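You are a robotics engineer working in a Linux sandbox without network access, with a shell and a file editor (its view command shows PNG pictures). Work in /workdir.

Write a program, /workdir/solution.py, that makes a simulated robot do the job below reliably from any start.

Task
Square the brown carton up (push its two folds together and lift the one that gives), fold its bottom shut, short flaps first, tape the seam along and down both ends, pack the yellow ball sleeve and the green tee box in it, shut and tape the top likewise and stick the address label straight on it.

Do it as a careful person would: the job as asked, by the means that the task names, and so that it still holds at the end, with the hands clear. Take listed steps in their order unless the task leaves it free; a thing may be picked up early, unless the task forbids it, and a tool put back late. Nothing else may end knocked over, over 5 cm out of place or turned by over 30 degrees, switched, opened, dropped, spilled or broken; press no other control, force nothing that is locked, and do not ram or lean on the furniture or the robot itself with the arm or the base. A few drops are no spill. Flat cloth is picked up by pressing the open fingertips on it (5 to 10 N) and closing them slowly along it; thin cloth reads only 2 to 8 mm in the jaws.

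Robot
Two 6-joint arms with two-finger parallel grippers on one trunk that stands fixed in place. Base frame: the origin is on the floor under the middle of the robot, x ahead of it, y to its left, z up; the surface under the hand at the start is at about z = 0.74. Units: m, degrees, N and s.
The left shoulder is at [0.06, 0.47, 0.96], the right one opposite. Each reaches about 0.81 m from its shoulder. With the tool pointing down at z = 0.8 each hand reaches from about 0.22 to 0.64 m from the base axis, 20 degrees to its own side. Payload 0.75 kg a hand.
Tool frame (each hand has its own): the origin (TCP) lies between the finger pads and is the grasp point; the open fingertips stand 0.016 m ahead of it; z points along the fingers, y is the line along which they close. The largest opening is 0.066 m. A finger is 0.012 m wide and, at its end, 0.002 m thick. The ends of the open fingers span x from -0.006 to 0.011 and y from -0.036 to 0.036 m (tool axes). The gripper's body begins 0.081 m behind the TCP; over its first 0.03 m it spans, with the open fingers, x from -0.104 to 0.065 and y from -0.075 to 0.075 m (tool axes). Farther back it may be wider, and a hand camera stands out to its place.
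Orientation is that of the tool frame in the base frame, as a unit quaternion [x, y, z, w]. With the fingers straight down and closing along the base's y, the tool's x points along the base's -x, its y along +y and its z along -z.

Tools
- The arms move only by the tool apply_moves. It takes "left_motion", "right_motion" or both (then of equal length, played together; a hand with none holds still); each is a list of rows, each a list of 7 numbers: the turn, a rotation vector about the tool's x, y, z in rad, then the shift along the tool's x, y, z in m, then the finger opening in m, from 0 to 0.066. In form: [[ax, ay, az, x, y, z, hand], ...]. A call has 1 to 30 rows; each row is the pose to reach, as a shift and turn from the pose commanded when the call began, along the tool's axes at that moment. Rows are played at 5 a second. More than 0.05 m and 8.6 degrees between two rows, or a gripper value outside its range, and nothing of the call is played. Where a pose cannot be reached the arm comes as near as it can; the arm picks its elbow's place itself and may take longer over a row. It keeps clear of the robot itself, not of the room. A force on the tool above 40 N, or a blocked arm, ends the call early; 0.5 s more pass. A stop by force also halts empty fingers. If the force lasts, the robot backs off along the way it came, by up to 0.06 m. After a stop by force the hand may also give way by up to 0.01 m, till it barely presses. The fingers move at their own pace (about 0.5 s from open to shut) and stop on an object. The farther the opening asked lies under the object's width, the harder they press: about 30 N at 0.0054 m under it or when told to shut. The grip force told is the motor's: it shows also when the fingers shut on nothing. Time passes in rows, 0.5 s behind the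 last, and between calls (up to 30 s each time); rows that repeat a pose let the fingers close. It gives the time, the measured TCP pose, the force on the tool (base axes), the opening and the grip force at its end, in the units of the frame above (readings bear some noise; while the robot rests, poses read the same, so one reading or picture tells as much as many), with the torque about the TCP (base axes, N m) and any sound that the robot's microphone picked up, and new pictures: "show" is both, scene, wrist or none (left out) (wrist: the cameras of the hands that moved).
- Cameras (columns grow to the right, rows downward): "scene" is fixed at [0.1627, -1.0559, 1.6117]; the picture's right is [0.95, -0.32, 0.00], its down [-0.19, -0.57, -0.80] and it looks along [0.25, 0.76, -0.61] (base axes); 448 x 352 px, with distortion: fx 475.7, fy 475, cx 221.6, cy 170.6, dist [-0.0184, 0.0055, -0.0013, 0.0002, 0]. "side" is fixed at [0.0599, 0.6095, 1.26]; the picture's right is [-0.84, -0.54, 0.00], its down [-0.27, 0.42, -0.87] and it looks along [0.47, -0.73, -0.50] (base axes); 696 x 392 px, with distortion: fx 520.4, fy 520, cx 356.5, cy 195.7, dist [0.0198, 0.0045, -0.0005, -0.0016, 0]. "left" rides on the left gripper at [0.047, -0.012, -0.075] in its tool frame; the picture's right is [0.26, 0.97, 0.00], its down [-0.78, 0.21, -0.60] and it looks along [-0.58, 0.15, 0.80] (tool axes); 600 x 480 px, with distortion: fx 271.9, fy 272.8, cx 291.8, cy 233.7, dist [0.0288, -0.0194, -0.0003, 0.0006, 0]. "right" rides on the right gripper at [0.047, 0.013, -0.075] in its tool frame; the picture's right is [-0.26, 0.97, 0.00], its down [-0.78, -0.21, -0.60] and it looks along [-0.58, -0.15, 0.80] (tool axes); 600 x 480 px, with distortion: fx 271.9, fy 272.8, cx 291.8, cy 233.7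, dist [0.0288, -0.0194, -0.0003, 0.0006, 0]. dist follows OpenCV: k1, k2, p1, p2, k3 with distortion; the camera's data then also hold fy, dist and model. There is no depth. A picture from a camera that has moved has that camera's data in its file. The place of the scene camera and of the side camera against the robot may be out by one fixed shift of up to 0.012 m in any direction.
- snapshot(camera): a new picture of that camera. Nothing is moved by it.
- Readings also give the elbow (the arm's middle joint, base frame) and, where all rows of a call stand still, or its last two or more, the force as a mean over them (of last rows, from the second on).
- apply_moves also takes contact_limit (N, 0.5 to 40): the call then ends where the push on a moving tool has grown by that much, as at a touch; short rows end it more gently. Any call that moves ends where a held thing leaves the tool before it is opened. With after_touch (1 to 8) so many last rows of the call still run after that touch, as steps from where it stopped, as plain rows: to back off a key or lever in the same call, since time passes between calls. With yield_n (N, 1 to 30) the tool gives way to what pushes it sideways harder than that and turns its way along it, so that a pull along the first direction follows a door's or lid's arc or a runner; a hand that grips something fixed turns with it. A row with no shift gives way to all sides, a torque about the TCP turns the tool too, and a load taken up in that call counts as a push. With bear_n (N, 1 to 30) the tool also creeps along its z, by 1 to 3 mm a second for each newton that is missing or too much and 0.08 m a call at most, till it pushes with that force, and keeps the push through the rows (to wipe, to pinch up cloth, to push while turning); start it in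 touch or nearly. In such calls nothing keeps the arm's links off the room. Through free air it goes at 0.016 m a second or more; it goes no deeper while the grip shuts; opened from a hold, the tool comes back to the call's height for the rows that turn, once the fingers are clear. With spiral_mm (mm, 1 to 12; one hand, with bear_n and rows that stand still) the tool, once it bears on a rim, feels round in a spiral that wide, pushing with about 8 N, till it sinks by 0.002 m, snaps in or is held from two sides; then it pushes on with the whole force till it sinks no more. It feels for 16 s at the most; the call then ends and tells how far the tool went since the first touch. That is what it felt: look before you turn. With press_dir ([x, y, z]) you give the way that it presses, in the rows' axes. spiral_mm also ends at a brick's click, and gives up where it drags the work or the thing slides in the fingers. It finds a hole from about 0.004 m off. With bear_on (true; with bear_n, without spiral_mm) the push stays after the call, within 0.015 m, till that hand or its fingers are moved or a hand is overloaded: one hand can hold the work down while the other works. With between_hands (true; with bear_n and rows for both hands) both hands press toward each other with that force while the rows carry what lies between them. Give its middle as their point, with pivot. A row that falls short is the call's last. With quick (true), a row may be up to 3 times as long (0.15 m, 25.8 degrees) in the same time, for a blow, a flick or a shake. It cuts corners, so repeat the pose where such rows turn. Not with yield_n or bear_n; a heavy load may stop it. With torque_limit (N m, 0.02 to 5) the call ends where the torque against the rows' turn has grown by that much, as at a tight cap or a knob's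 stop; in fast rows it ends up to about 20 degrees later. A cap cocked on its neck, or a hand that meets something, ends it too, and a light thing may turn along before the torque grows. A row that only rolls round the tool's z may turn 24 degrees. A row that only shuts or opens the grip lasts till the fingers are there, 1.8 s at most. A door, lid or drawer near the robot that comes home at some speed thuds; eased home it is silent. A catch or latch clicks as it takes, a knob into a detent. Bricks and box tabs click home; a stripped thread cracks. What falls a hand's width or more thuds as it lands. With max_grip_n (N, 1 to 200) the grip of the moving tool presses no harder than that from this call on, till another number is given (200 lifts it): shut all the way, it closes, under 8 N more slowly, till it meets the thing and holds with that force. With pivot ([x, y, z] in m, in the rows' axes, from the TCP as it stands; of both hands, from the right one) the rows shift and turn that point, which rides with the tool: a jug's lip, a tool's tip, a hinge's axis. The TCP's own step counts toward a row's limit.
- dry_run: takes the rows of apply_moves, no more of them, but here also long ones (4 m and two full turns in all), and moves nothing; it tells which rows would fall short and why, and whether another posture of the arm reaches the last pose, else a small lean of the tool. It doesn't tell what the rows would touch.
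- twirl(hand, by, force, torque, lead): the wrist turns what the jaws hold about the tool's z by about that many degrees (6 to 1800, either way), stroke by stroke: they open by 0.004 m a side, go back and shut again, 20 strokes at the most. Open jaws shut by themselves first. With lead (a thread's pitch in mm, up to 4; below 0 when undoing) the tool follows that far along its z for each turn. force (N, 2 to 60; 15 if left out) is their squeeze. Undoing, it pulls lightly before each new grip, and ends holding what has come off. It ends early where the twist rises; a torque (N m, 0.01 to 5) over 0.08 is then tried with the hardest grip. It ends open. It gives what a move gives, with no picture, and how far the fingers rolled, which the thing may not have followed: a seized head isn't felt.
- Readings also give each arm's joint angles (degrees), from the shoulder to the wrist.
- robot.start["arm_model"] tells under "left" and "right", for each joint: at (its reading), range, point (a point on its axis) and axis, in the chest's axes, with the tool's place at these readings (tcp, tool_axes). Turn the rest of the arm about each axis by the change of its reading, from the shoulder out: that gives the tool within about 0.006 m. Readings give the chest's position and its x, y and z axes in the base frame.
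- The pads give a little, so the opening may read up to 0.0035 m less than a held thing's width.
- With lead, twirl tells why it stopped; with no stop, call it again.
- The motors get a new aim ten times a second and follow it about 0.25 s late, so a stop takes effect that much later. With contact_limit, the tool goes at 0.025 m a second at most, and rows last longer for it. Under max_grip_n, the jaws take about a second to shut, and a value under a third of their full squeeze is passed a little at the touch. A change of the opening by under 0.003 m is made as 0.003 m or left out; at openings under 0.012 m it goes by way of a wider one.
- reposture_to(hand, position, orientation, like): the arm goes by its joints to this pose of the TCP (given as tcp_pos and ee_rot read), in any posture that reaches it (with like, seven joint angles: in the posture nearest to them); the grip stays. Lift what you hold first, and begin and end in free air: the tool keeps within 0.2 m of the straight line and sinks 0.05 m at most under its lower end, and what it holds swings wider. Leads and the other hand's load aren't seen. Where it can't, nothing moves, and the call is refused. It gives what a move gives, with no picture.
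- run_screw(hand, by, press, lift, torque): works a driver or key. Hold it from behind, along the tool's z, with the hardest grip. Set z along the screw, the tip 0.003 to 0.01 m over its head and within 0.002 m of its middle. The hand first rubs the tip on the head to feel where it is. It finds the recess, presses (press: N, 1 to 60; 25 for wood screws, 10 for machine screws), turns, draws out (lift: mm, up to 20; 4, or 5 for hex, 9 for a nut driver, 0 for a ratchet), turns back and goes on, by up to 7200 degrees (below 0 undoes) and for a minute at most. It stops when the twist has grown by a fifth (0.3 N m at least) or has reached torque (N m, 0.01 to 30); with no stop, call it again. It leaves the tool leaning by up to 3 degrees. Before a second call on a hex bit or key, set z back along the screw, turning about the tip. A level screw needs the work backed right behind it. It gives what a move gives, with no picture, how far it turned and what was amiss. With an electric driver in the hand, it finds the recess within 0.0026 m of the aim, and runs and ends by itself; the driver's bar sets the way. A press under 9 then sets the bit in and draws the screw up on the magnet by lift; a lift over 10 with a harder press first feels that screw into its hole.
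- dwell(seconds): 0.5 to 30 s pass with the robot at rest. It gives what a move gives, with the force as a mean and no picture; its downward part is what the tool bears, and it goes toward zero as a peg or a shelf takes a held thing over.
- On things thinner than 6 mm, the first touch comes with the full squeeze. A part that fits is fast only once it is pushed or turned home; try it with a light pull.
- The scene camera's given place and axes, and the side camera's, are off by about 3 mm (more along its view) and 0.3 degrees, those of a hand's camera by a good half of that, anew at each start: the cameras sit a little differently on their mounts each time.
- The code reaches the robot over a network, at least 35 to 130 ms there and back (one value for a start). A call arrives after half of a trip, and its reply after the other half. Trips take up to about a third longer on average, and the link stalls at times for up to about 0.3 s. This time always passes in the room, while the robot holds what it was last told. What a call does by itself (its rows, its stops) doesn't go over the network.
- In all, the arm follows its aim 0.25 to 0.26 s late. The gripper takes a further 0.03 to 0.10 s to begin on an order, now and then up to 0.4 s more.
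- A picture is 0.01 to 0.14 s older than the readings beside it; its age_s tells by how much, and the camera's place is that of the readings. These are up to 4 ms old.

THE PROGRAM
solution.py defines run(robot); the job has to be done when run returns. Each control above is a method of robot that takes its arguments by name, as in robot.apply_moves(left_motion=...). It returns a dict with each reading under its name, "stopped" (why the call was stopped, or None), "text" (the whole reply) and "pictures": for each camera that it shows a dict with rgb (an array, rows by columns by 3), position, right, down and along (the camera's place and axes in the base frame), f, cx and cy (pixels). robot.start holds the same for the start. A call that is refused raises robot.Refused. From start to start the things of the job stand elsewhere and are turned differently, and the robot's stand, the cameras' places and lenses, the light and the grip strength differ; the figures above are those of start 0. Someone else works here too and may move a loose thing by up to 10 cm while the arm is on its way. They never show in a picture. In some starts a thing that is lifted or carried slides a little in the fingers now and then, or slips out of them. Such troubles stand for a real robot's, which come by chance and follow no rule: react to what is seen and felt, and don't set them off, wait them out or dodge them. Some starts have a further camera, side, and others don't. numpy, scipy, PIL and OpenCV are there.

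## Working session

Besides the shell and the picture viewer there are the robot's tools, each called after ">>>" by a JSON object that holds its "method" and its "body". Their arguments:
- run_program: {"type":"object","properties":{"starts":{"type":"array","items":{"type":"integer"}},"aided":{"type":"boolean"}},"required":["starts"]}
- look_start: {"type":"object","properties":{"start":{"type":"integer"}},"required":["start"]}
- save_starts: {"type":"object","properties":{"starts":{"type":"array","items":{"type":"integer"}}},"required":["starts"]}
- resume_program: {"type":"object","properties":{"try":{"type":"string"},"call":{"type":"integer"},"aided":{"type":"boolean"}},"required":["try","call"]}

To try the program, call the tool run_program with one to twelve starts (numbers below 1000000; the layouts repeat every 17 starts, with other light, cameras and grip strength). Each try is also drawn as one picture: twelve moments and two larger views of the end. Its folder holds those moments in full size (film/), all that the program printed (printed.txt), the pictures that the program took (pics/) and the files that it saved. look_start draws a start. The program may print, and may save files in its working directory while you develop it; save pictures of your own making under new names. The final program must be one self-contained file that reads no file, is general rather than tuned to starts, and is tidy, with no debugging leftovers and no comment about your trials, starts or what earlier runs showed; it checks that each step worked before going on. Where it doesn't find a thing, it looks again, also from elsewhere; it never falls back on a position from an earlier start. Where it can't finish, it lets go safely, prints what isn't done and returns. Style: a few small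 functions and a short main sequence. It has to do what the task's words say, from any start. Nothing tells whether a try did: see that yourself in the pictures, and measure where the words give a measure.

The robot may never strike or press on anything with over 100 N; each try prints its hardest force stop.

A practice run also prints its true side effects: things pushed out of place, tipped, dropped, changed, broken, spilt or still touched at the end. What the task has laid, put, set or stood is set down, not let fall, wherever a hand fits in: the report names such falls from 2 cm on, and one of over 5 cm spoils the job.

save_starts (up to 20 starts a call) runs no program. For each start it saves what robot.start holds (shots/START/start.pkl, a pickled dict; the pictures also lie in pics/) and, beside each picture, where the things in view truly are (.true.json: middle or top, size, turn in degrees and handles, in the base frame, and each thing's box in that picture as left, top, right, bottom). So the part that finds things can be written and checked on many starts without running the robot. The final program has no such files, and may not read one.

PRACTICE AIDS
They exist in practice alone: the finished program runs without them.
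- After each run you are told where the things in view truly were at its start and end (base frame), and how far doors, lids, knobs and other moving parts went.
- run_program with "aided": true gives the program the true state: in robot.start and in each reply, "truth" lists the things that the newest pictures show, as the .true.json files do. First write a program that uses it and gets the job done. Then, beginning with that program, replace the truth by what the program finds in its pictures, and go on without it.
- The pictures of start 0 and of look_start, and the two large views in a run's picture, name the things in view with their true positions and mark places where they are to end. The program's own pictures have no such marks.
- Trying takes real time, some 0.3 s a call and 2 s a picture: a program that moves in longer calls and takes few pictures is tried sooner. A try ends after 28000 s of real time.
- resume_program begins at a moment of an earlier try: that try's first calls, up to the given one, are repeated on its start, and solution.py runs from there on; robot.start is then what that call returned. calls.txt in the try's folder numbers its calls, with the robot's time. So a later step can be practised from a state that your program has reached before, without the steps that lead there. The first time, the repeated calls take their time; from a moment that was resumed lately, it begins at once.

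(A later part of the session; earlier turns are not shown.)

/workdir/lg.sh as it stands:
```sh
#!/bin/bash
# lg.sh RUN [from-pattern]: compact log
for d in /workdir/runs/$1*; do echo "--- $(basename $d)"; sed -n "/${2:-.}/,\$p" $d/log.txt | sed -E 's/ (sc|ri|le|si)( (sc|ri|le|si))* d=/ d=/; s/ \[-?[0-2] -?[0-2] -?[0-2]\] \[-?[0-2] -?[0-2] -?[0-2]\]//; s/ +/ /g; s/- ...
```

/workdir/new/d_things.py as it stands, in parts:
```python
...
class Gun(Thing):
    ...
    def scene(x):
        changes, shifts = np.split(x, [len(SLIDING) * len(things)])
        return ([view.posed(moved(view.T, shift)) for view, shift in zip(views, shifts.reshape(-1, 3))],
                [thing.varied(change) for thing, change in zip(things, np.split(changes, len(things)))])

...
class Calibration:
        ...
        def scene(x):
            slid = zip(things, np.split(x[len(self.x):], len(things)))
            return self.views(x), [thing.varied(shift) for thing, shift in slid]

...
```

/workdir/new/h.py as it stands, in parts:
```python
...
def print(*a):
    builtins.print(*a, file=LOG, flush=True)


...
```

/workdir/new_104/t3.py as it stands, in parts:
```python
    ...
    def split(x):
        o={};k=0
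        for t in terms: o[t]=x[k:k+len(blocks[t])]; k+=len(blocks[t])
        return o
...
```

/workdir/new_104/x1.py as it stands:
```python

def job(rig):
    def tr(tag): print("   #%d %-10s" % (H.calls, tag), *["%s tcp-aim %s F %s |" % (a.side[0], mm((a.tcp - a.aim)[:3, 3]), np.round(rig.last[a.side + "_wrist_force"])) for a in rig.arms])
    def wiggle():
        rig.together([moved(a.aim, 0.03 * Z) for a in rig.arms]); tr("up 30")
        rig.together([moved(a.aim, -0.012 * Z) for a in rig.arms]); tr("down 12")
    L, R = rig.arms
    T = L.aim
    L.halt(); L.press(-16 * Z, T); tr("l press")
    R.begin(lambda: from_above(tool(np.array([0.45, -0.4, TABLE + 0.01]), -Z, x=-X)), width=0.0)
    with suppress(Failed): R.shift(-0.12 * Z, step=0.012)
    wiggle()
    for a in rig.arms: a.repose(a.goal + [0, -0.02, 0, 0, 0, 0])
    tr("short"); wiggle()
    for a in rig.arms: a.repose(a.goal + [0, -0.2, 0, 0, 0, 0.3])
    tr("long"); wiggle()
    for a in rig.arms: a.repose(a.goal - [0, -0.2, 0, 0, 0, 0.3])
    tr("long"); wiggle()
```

```bash
cd /workdir && W=230 ./lg.sh 105
```

```text
--- 105_start57
 #525 LOST job tape gun [0.0, 0.17, 0.19, 0.0, 0.07, 0.07, 0.13, 0.13] sc ri le si 
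 #532 LOST job tape gun [0.0, 0.13, 0.17, 0.03, 0.38, 0.0, 0.27, 0.13] sc ri le si 
 #539 LOST job tape gun [0.0, 0.17, 0.27, 0.0, 0.0, 0.0, 0.17, 0.1] sc ri le si 
 #545 LOST job tape gun [0.0, 0.1, 0.1, 0.43, 0.0, 0.13, 0.1, 0.1] sc ri le si 
 #552 LOST job tape gun [0.0, 0.1, 0.1, 0.47, 0.16, 0.1, 0.1, 0.0] sc ri le si 
 #559 LOST job tape gun [0.0, 0.1, 0.1, 0.0, 0.15, 0.0, 0.1, 0.1] sc ri le si 
 #565 LOST job tape gun [0.0, 0.23, 0.1, 0.17, 0.33, 0.0, 0.1, 0.1] sc ri le si 
 #571 LOST job tape gun [0.0, 0.0, 0.03, 0.0, 0.2, 0.0, 0.0, 0.0] ri le si 
 #576 LOST job tape gun [0.0, 0.0, 0.0, 0.0, 0.0, 0.0, 0.0, 0.0] sc ri le 
 #583 see job tape gun 0.0 0.17 0.23 0.0 0.57 0.0 0.0 0.17 d=222 [397 -39] 72 
== 1 tape_strip tape gun #584 t=725 cpu=26
 why: 7 of 8 options have postures
 why: 0.44 [225] body -9 body other -55 front carton -26 front tape gun -25 front other -31
 why: 0.45 [270] body -9 body other -51 front carton -23 front tape gun -24 front other -20
 r put_back/tip_over cost inf None False
Beginning a step anew, as the right hand has no room for its work.
 #593 see job tape gun 0.63 0.06 0.0 0.0 0.08 0.0 0.05 0.07 d=7 [399 -39] 74 
 why: 7 of 8 options have postures
 why: 0.51 [225] body -9 body other -55 front carton -26 front tape gun -25 front other -31
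 why: 0.52 [270] body -9 body other -51 front carton -23 front tape gun -23 front other -20
 r put_back/tip_over cost inf None False
Beginning a step anew, as the right hand has no room for its work.
 #602 see job tape gun 0.6 0.08 0.0 0.0 0.03 0.0 0.08 0.09 d=8 [401 -38] 76 
 why: 7 of 8 options have postures
 why: 0.59 [225] body -9 body other -55 front carton -26 front tape gun -25 front other -31
 why: 0.60 [270] body -9 body other -51 front carton -22 front tape gun -23 front other -20
 r put_back/tip_over cost inf None False
Beginning a step anew, as the right hand has no room for its work.
 #611 see job tape gun 0.67 0.03 0.0 0.0 0.0 0.0 0.0 0.05 d=10 [404 -39] 79 
 why: 7 of 8 options have postures
 why: 0.66 [225] body -9 body other -56 front carton -28 front tape gun -25 front other -31
 why: 0.68 [270] body -9 body other -52 front carton -19 front tape gun -22 front other -20
 r put_back/tip_over cost inf None False
Beginning a step anew, as the right hand has no room for its work.
 #620 see job tape gun 0.63 0.12 0.0 0.0 0.1 0.0 0.09 0.05 d=9 [407 -39] 81 
 why: 7 of 8 options have postures
 why: 0.76 [225] body -9 body other -56 front carton -27 front tape gun -25 front other -30
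 why: 0.78 [270] body -9 body other -52 front carton -18 front tape gun -22 front other -21
 r put_back/tip_over cost inf None False
Beginning a step anew, as the right hand has no room for its work.
 #629 see job tape gun 0.63 0.14 0.0 0.0 0.15 0.0 0.15 0.03 d=10 [410 -39] 84 
 why: 7 of 8 options have postures
 why: 0.92 [225] body -9 body other -57 front carton -24 front tape gun -25 front other -28
 why: 0.93 [270] body -9 body other -53 front carton -18 front tape gun -21 front other -22
 r put_back/tip_over cost inf None False
Beginning a step anew, as the right hand has no room for its work.
 #638 see job tape gun 0.63 0.0 0.0 0.0 0.04 0.0 0.09 0.12 d=9 [413 -39] 86 
 why: 7 of 8 options have postures
 why: 1.11 [225] body -9 body other -59 front carton -22 front tape gun -25 front other -26
 why: 1.12 [270] body -9 body other -54 front carton -18 front tape gun -21 front other -24
 r put_back/tip_over cost inf None False
FAILED #640 <run_path>.Failed: the right hand has no room for its work
```

```bash
cd /workdir && ls runs/105_start57/pics | head -12; ls runs/105_start57/film; python3 - <<'EOF'
import cv2, glob, numpy as np
fs=sorted(glob.glob('/workdir/runs/105_start57/pics/*scene.png'))[:3]
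calls=[l.split() for l in open('/workdir/runs/104_start57/calls.txt')]; snaps=[int(c[0]) for c in calls if c[-1]=='snapshot']
ps=sorted([f for f in glob.glob('/workdir/runs/104_start57/pics/*.png') if '/000_' not in f], key=lambda f:int(f.split('/')[-1].split('_')[0]))
old=[ps[snaps.index(c)-len(snaps)] for c in snaps if 494<=c<=532]
old=[f for f in old if 'scene' in f][:3]
print(fs,old)
cv2.imwrite('v/a.png',np.vstack([np.hstack([cv2.imread(f) for f in old]),np.hstack([cv2.imread(f) for f in fs])]))
EOF
```

```text
564_side.json
564_side.png
568_scene.json
568_scene.png
569_right.json
569_right.png
570_left.json
570_left.png
571_side.json
571_side.png
575_scene.json
575_scene.png
00_0s.png
01_34s.png
02_82s.png
03_118s.png
04_229s.png
05_359s.png
06_503s.png
07_675s.png
08_695s.png
09_722s.png
10_761s.png
11_783s.png
['/workdir/runs/105_start57/pics/568_scene.png', '/workdir/runs/105_start57/pics/575_scene.png', '/workdir/runs/105_start57/pics/582_scene.png'] ['/workdir/runs/104_start57/pics/539_scene.png', '/workdir/runs/104_start57/pics/547_scene.png', '/workdir/runs/104_start57/pics/554_scene.png']
```

View /workdir/v/a.png

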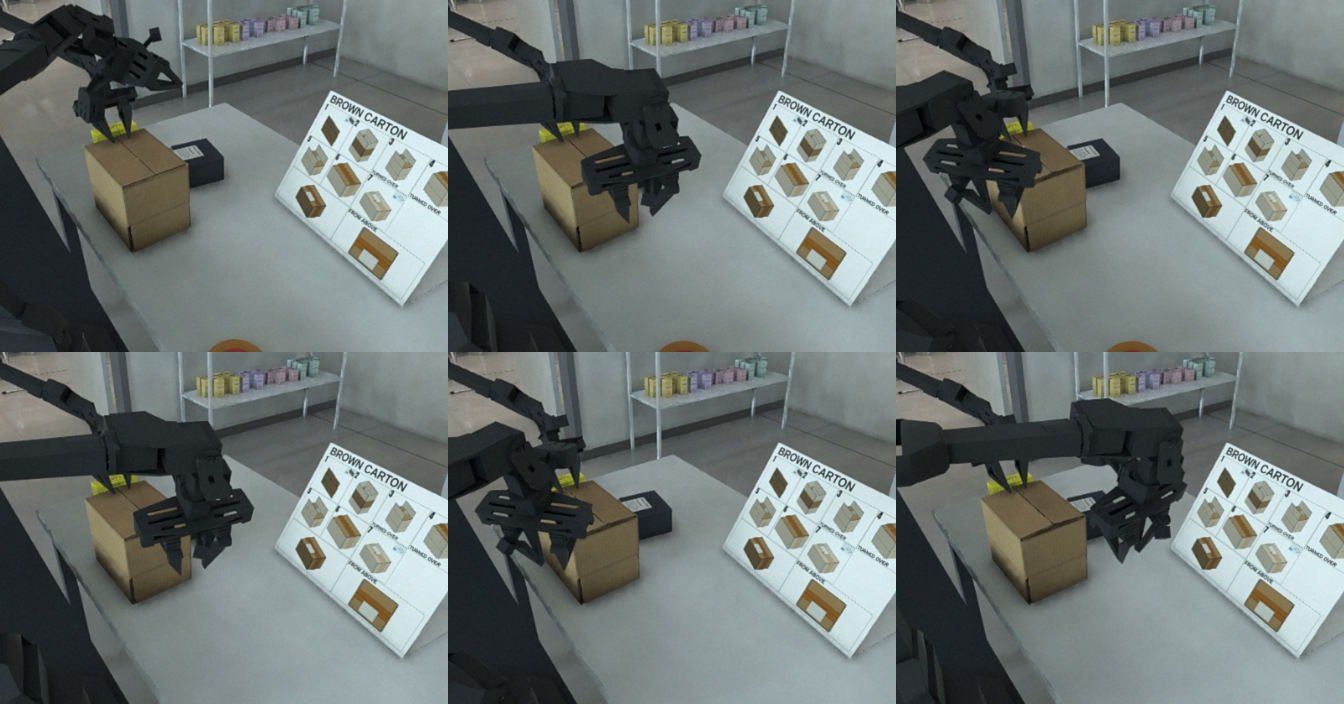

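```bash
cd /workdir/new; ls -la; wc -l [a-f]_*.py; cat build.sh; cat mk.py; cat h.py; cat x1.py
```

```text
total 276
drwxr-xr-x  2 agent agent  4096 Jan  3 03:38 .
drwxr-xr-x 13 agent agent  4096 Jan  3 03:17 ..
-rw-r--r--  1 agent agent 10401 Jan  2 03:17 a_geom.py
-rw-r--r--  1 agent agent 11226 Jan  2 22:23 b_vision.py
-rwxr-xr-x  1 agent agent   104 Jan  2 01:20 build.sh
-rw-r--r--  1 agent agent 16785 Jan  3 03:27 c_motion.py
-rw-r--r--  1 agent agent 16066 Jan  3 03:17 d_things.py
-rw-r--r--  1 agent agent 43764 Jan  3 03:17 e_steps.py
-rw-r--r--  1 agent agent   655 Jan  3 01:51 ed.py
-rw-r--r--  1 agent agent   966 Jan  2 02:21 f_main.py
-rw-r--r--  1 agent agent 11464 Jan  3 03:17 h.py
-rw-r--r--  1 agent agent   570 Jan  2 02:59 lay.py
-rw-r--r--  1 agent agent 19451 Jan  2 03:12 layouts.pkl
-rw-r--r--  1 agent agent  1047 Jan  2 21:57 mk.py
-rw-r--r--  1 agent agent  2871 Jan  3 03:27 mock.py
-rw-r--r--  1 agent agent   701 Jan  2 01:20 mock0.py
-rw-r--r--  1 agent agent  1590 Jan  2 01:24 off.py
-rw-r--r--  1 agent agent   464 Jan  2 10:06 peek.py
-rw-r--r--  1 agent agent  1371 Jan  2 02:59 pl.py
-rw-r--r--  1 agent agent 14549 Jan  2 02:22 rough.pkl
-rw-r--r--  1 agent agent  2588 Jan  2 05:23 rp.py
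-rw-r--r--  1 agent agent   378 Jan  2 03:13 sub.py
-rw-r--r--  1 agent agent   732 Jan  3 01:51 t1.py
-rw-r--r--  1 agent agent  1114 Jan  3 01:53 t10.py
-rw-r--r--  1 agent agent  1302 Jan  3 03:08 t11.py
-rw-r--r--  1 agent agent   629 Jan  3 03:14 t12.py
-rw-r--r--  1 agent agent  1200 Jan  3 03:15 t13.py
-rw-r--r--  1 agent agent   801 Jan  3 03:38 t14.py
-rw-r--r--  1 agent agent   724 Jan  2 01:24 t2.py
-rw-r--r--  1 agent agent  2209 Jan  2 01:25 t3.py
-rw-r--r--  1 agent agent  2307 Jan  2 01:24 t4.py
-rw-r--r--  1 agent agent  2585 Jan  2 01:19 t5.py
-rw-r--r--  1 agent agent   489 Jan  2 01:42 t6.py
-rw-r--r--  1 agent agent  1961 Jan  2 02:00 t7.py
-rw-r--r--  1 agent agent   622 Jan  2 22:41 t8.py
-rw-r--r--  1 agent agent   494 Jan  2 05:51 t9.py
-rw-r--r--  1 agent agent   133 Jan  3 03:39 x1.py
-rw-r--r--  1 agent agent   252 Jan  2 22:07 x2.py
-rw-r--r--  1 agent agent   583 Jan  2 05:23 x3.py
  279 a_geom.py
  213 b_vision.py
  338 c_motion.py
  335 d_things.py
  973 e_steps.py
   34 f_main.py
 2172 total
#!/bin/bash
cd /workdir/new; cat [a-f]_*.py "$@" > ../solution.py; python3 -m py_compile ../solution.py
"""mk.py [run_dir point] [stop=N] [extra.py ...]: builds solution.py with the harness, resuming at a checkpoint."""
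import sys, subprocess, base64, re, glob
a = sys.argv[1:]; extra = [x for x in a if x.endswith('.py')]; stop = [x for x in a if x.startswith('stop=')]; a = [x for x in a if x not in extra + stop]
tail = ''
if a and a[1].startswith('@'):
    import pickle
    d = glob.glob(f'/workdir/runs/{a[0]}*')[0]
    blob = next(l[2] for l in pickle.load(open(d + '/locs.pkl', 'rb')) if l[0] == int(a[1][1:]))
    tail += 'AT = %s, base64.b64decode(%r)\n' % (a[1][1:], base64.b64encode(blob).decode())
elif a:
    d = glob.glob(f'/workdir/runs/{a[0]}*')[0]
    tail += 'RESUME = base64.b64decode(%r)\n' % base64.b64encode(open(f'{d}/state{int(a[1]):02d}.bin', 'rb').read()).decode()
    print(d.replace('/workdir/', ''), [l for l in open(d + '/log.txt') if l.startswith(f'== {a[1]} ')])
if stop: tail += f'STOP = {stop[0][5:]}\n'
open('/tmp/tail.py', 'w').write(tail)
subprocess.run(['/workdir/new/build.sh', 'h.py', *extra, '/tmp/tail.py'])


# ================================================================ development harness
import base64, builtins, io, pickle, sys, time, traceback, zlib
np.set_printoptions(suppress=True, linewidth=220)
H = type("H", (), dict(calls=0, point=0, skip=None, truth={}, rig=None, locs=[], shares=[], snaps=[], t0=time.process_time()))
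LOG = open("log.txt", "w")
NAMES = {"carton": "brown carton", "ball sleeve": "yellow ball sleeve", "tee box": "green tee box", "tape gun": "red tape gun",
         "label feeder": "address label", "label": "address label"}


def print(*a):
    builtins.print(*a, file=LOG, flush=True)


def mm(v):
    return "[" + " ".join("%.0f" % (1000 * x) for x in np.ravel(v)) + "]"


def where(skip=()):
    f, out = sys._getframe(2), []
    while f and len(out) < 2:
        n = f.f_code.co_name
        if n not in skip and n[0] not in "<_" and n not in ("attempt", "run", "begin", "watch", "locate", "seek", "choose"): out.append(n)
        f = f.f_back
    return "/".join(out[::-1])


class Proxy:
    def __init__(self, robot):
        self.robot, self.start, self.Refused = robot, robot.start, robot.Refused

    def __getattr__(self, name):
        def _call(**k):
            try: reply = getattr(self.robot, name)(**k)
            except self.Refused as e:
                print("  #%d REFUSED" % H.calls, name, str(e)[:200]); raise
            H.calls += 1
            if name == "snapshot": H.snaps.append(H.calls)
            for t in reply.get("truth") or []: H.truth[t["name"]] = dict(t, call=H.calls)
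            if name != "snapshot":
                for line in reply["text"].splitlines():
                    if line.startswith("heard") and "rip" not in line or "out of reach" in line: print("  #%d" % H.calls, where(), line[:150])
                if reply.get("stopped"): print("  #%d STOP" % H.calls, where(("play", "move", "both", "shift", "jaws", "repose")), reply["stopped"][:110])
            return reply
        return _call


def live(rig):
    out = {"rig": rig, "left": rig.left, "right": rig.right}
    out.update({"cam_" + c.name: c for c in rig.cameras})
    out.update({n: getattr(rig, n) for n in ("carton", "sleeve", "tees", "feeder", "gun") if hasattr(rig, n)})
    return out


def dump(rig, extra=None):
    objs = live(rig); ids = {id(o): k for k, o in objs.items()}
    ids.update({id(v): "G" + k for k, v in globals().items() if isinstance(v, Colour) or isinstance(v, type) and v.__module__ == Rig.__module__})
    f = io.BytesIO(); p = pickle.Pickler(f); p.persistent_id = lambda o: ids.get(id(o))
    state = {k: {a: ({x: y for x, y in b.items() if x not in ("pictures", "truth")} if a == "last" else b) for a, b in vars(o).items() if a != "robot"} for k, o in objs.items()}
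    p.dump((state, extra))
    return zlib.compress(pickle.dumps(({k: type(o).__name__ for k, o in objs.items()}, f.getvalue())))


def restore(blob, objs=None):
    kinds, data = pickle.loads(zlib.decompress(blob))
    objs = objs or {k: object.__new__(globals()[c]) for k, c in kinds.items()}
    u = pickle.Unpickler(io.BytesIO(data)); u.persistent_load = lambda k: globals()[k[1:]] if k[0] == "G" else objs[k]
    state, extra = u.load()
    for k, v in state.items(): vars(objs[k]).update(v)
    if "gun" in objs: objs["gun"].__class__, objs["gun"].vague = Gun, Gun().vague
    if not hasattr(objs["rig"], "gun_place") and "gun" in objs: objs["rig"].gun_place = objs["gun"].T
    return objs, extra


def checkpoint(name):
    """True if the step is to be skipped."""
    H.point += 1
    if H.skip is not None:
        if H.point < H.skip: return True
        H.skip = None; restore(RESUME, H.objs); H.rig.note(H.rig.robot.dwell(seconds=0.5)); patch(H.rig)
    elif not MOCK:
        H.rig.note(H.rig.robot.dwell(seconds=0.5))
    if not MOCK: open("state%02d.bin" % H.point, "wb").write(dump(H.rig, (H.point, H.calls, H.job, H.job_point)))
    print("== %d %s #%d t=%.0f cpu=%.0f" % (H.point, name, H.calls, H.rig.last["time"], time.process_time() - H.t0))
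    if H.point == STOP: raise KeyboardInterrupt


def flaps():
    g = lambda n: H.truth.get("brown carton " + n)
    a = lambda n: "%3.0f" % g(n)["now"] if g(n) and g(n)["call"] > H.calls - 5 else "  -"
    fl = {w: [a(f"{s} {w} flap").strip() for s in ("left", "right", "front", "back")] for w in ("bottom", "top")}
    return "w" + a("left wall").strip() + "".join(" %s %s" % (w[0], " ".join(v)) for w, v in fl.items() if set(v) - {"0", "-0", "1", "-1", "-", "2"})


def against(thing):
    t = H.truth.get(NAMES[thing.name])
    if not t or t["call"] < H.calls - 5: return ""
    if thing.name == "carton":
        off = min([at(thing.T @ thing.wall(s), [0, -CARD / 2, 0]) - t["centre"] for s in (2, 3)], key=np.linalg.norm)
        return "err %s %.0f %s" % (mm(off), (bearing(thing.T[:3, 0]) - t["yaw"] + 90) % 180 - 90, flaps())
    if thing.name == "tape gun" and not thing.floor:
        d = inv(thing.T)[:3, :3] @ unit(np.array(t["centre"]) - t["handles"][0])
        return "err %s dir %.0f %.0f grip %s %s" % (mm(thing.T[:3, 3] - t["centre"]), bearing(d) - 10.4, np.degrees(d[2]), mm(inv(H.rig.right.in_hand)[:3, 3]), inv(H.rig.right.in_hand)[:3, 2].round(2))
    return "err %s %.0f tilt %s" % (mm(thing.T[:3, 3] - t["centre"]), (bearing(thing.T[:3, 0]) - t["yaw"] - 90 * ("label" in thing.name) + 90) % 180 - 90, t["tilt"])


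def traced():
    _attempt, _locate, _refine, _choose, _begin, _press, _shows, _grasp = attempt, Rig.locate, refine, Arm.choose, Arm.begin, Arm.press, Rig.redder, Arm.grasp

    def _a(step, rig, thing, *more, **k):
        if not checkpoint(step.__name__ + " " + thing.name): return step(rig, thing, *more) if MOCK else _attempt(step, rig, thing, *more, **k)

    def _r(views, things, others, slack):
        out = _refine(views, things, others, slack); H.shares.append(round(float(out[2]), 2)); H.used = "".join(v.camera.name[:2] + " " for v in views)
        return out

    def _l(rig, *things, **k):
        H.shares, H.snaps, H.used, before, blob = [], [], "", [a.chain.base[:3, 3] for a in rig.arms], dump(rig, (things, k))
        try:
            d = _locate(rig, *things, **k)
        except Failed:
            print("  #%d LOST %s %s" % (H.calls, where(), things[0].name), H.shares, H.used, against(things[0])); raise
        finally:
            H.locs.append((H.calls, list(H.snaps), blob, dict(H.truth), {a: b for a, b in rig.last.items() if a not in ("pictures", "truth")})); pickle.dump(H.locs, open("locs.pkl", "wb"))
        c = things[0]
        print("  #%d see %s %s" % (H.calls, where(), c.name), *H.shares, H.used + "d=%.0f" % (d * 1000), *[mm(a.chain.base[:3, 3] - b) for a, b in zip(rig.arms, before)],
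              "%s %.0f" % (mm(c.T[:2, 3]), bearing(c.T[:3, 0])), "sk %.0f %s" % (c.skew, str(c.upper.round().astype(int)) * bool(np.abs(c.upper).max() > 3 and c.upper.min() < 90)) if c.name == "carton" else "", *[against(t) for t in things])
        return d

    def _c(arm, *a, **k):
        H.chosen = _choose(arm, *a, **k)
        if H.chosen[0] > 1.7 and sys._getframe(1).f_code.co_name == "begin" and sys._getframe(3).f_code.co_name != "watch": why(arm, *a, **k)
        return H.chosen

    def _b(arm, *a, **k):
        if H.skip is not None: return
        try: return _begin(arm, *a, **k)
        finally:
            c = H.chosen
            if sys._getframe(1).f_code.co_name != "watch" and (VERBOSE or c[0] > 1.1 + 0.7 * ("fill/pack" in where())): print("  %s %s cost %.2f" % (arm.side[0], where(), c[0]), c[1] if c[1] is None else np.round(c[1], 3).tolist(), c[2] is not None and np.degrees(c[2]).round().astype(int))

    def _p(arm, force, T):
        off = _press(arm, force, T)
        if not MOCK: print("  #%d press %s %s" % (H.calls, arm.side[0], where()), mm(off), np.round(H.rig.last[arm.side + "_wrist_force"]))
        return off

    def _s(rig, colour, points):
        v = _shows(rig, colour, points); print("  #%d shows %s %.2f" % (H.calls, where(), v)); return v

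    def _g(arm, *a):
        try: _grasp(arm, *a)
        finally:
            if not MOCK: print("  #%d grasp %s %s w=%.1f f=%.0f" % (H.calls, arm.side[0], where(("take_flap",)), arm.width * 1000, H.rig.last[arm.side + "_grip_force"]))

    _play = Rig.play
    Rig.play = lambda rig, *a, **k: None if H.skip is not None else _play(rig, *a, **k)
    globals().update(attempt=_a, refine=_r)
    Arm.choose, Arm.begin, Arm.press, Arm.grasp = _c, _b, _p, _g
    if not MOCK: Rig.locate, Rig.redder = _l, _s


def patch(rig):
    pass


RESUME, STOP, MOCK, VERBOSE, AT = None, None, False, True, None


def run(robot):
    traced(); first = 0
    if AT:
        H.objs, H.calls, H.job, H.job_point = restore(AT[1])[0], AT[0], 0, 0
        rig = H.rig = H.objs["rig"]; rig.robot = Proxy(robot); rig.note(rig.robot.dwell(seconds=0.5))
        try: job(rig)
        except Exception: print("FAILED #%d" % H.calls, "".join(traceback.format_exc().splitlines(True)[-1 if sys.exc_info()[0] is Failed else -7:]))
        return
    if RESUME:
        H.objs, (H.skip, H.calls, first, H.point) = restore(RESUME)
        rig = H.rig = H.objs["rig"]; rig.robot = Proxy(robot)
    else:
        rig = H.rig = Rig(Proxy(robot))
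    try:
        for a in rig.arms: a.taken = getattr(a, "taken", None)
        if not RESUME:
            find_things(rig)
            for t in H.truth.values(): t["call"] = H.calls
            print("edges %.3f %.3f" % (rig.near_edge, rig.left_end), "clutter", [mm(corners([b])[[0, -1]]) for b in rig.furniture[2:]], H.shares)
            for t in rig.things: print("  ", t.name, mm(t.T[:3, 3]), "%.0f" % bearing(t.T[:3, 0]), against(t)[:22])
        for H.job in range(first, len(JOB)):
            H.job_point, (what, step) = H.point, JOB[H.job]
            if not isinstance(step, partial): checkpoint(what); step(rig, rig.carton)
            else: attempt(*step.args, rig, rig.carton)
            if H.job == 0: print("places", mm(rig.bench[:2, 3]), mm(rig.packing_place[:2, 3]), mm(rig.squaring_place[:2, 3]), "%.0f" % bearing(rig.squaring_place[:3, 0]), *["%s %.0f" % (mm(t.T[:2, 3]), bearing(t.T[:3, 0])) for t in (rig.sleeve, rig.tees)])
        print("DONE #%d t=%.0f cpu=%.0f" % (H.calls, rig.last["time"], time.process_time() - H.t0))
    except KeyboardInterrupt:
        pass
    except Exception:
        print("FAILED #%d" % H.calls, "".join(traceback.format_exc().splitlines(True)[-1 if sys.exc_info()[0] is Failed else -7:]))
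    if not MOCK:
        for c in rig.cameras: rig.robot.snapshot(camera=c.name)
        print("end", flaps())


def why(arm, path, options=((),), work=None, boxes=None, **k):
    """What is in the way of each option."""
    rig = arm.rig; other = rig.arms[arm.side == "left"]
    named = [(t.name, t.boxes()) for t in rig.things if t is not arm.held] + [("furniture%d" % i, [b]) for i, b in enumerate(rig.furniture)] + [("other", other.body(other.goal) + other.front(other.goal))]
    ways = sorted([(c, i, o, qs) for i, o in enumerate(options) for c, qs in arm.chain.postures(path(*o))], key=lambda w: w[:2])
    print("   why: %d of %d options have postures" % (len({w[1] for w in ways}), len(list(options))))
    for c, i, o, qs in ways[:2]:
        body, front = [b for q in qs for b in arm.body(q)], [b for q in qs for b in arm.front(q)]
        print("   why: %.2f" % c, np.round(o, 3).tolist(), *["%s %s %.0f" % (part, n, 1000 * g) for part, bs in (("body", body), ("front", front)) for n, b in named if (g := gap(bs, b)) < 0.012])


def job(rig):
    seek(rig, rig.gun, [rig.right])
    attempt(tape_strip, rig, rig.gun, arms=[rig.right])
    print("OK", H.calls)
```

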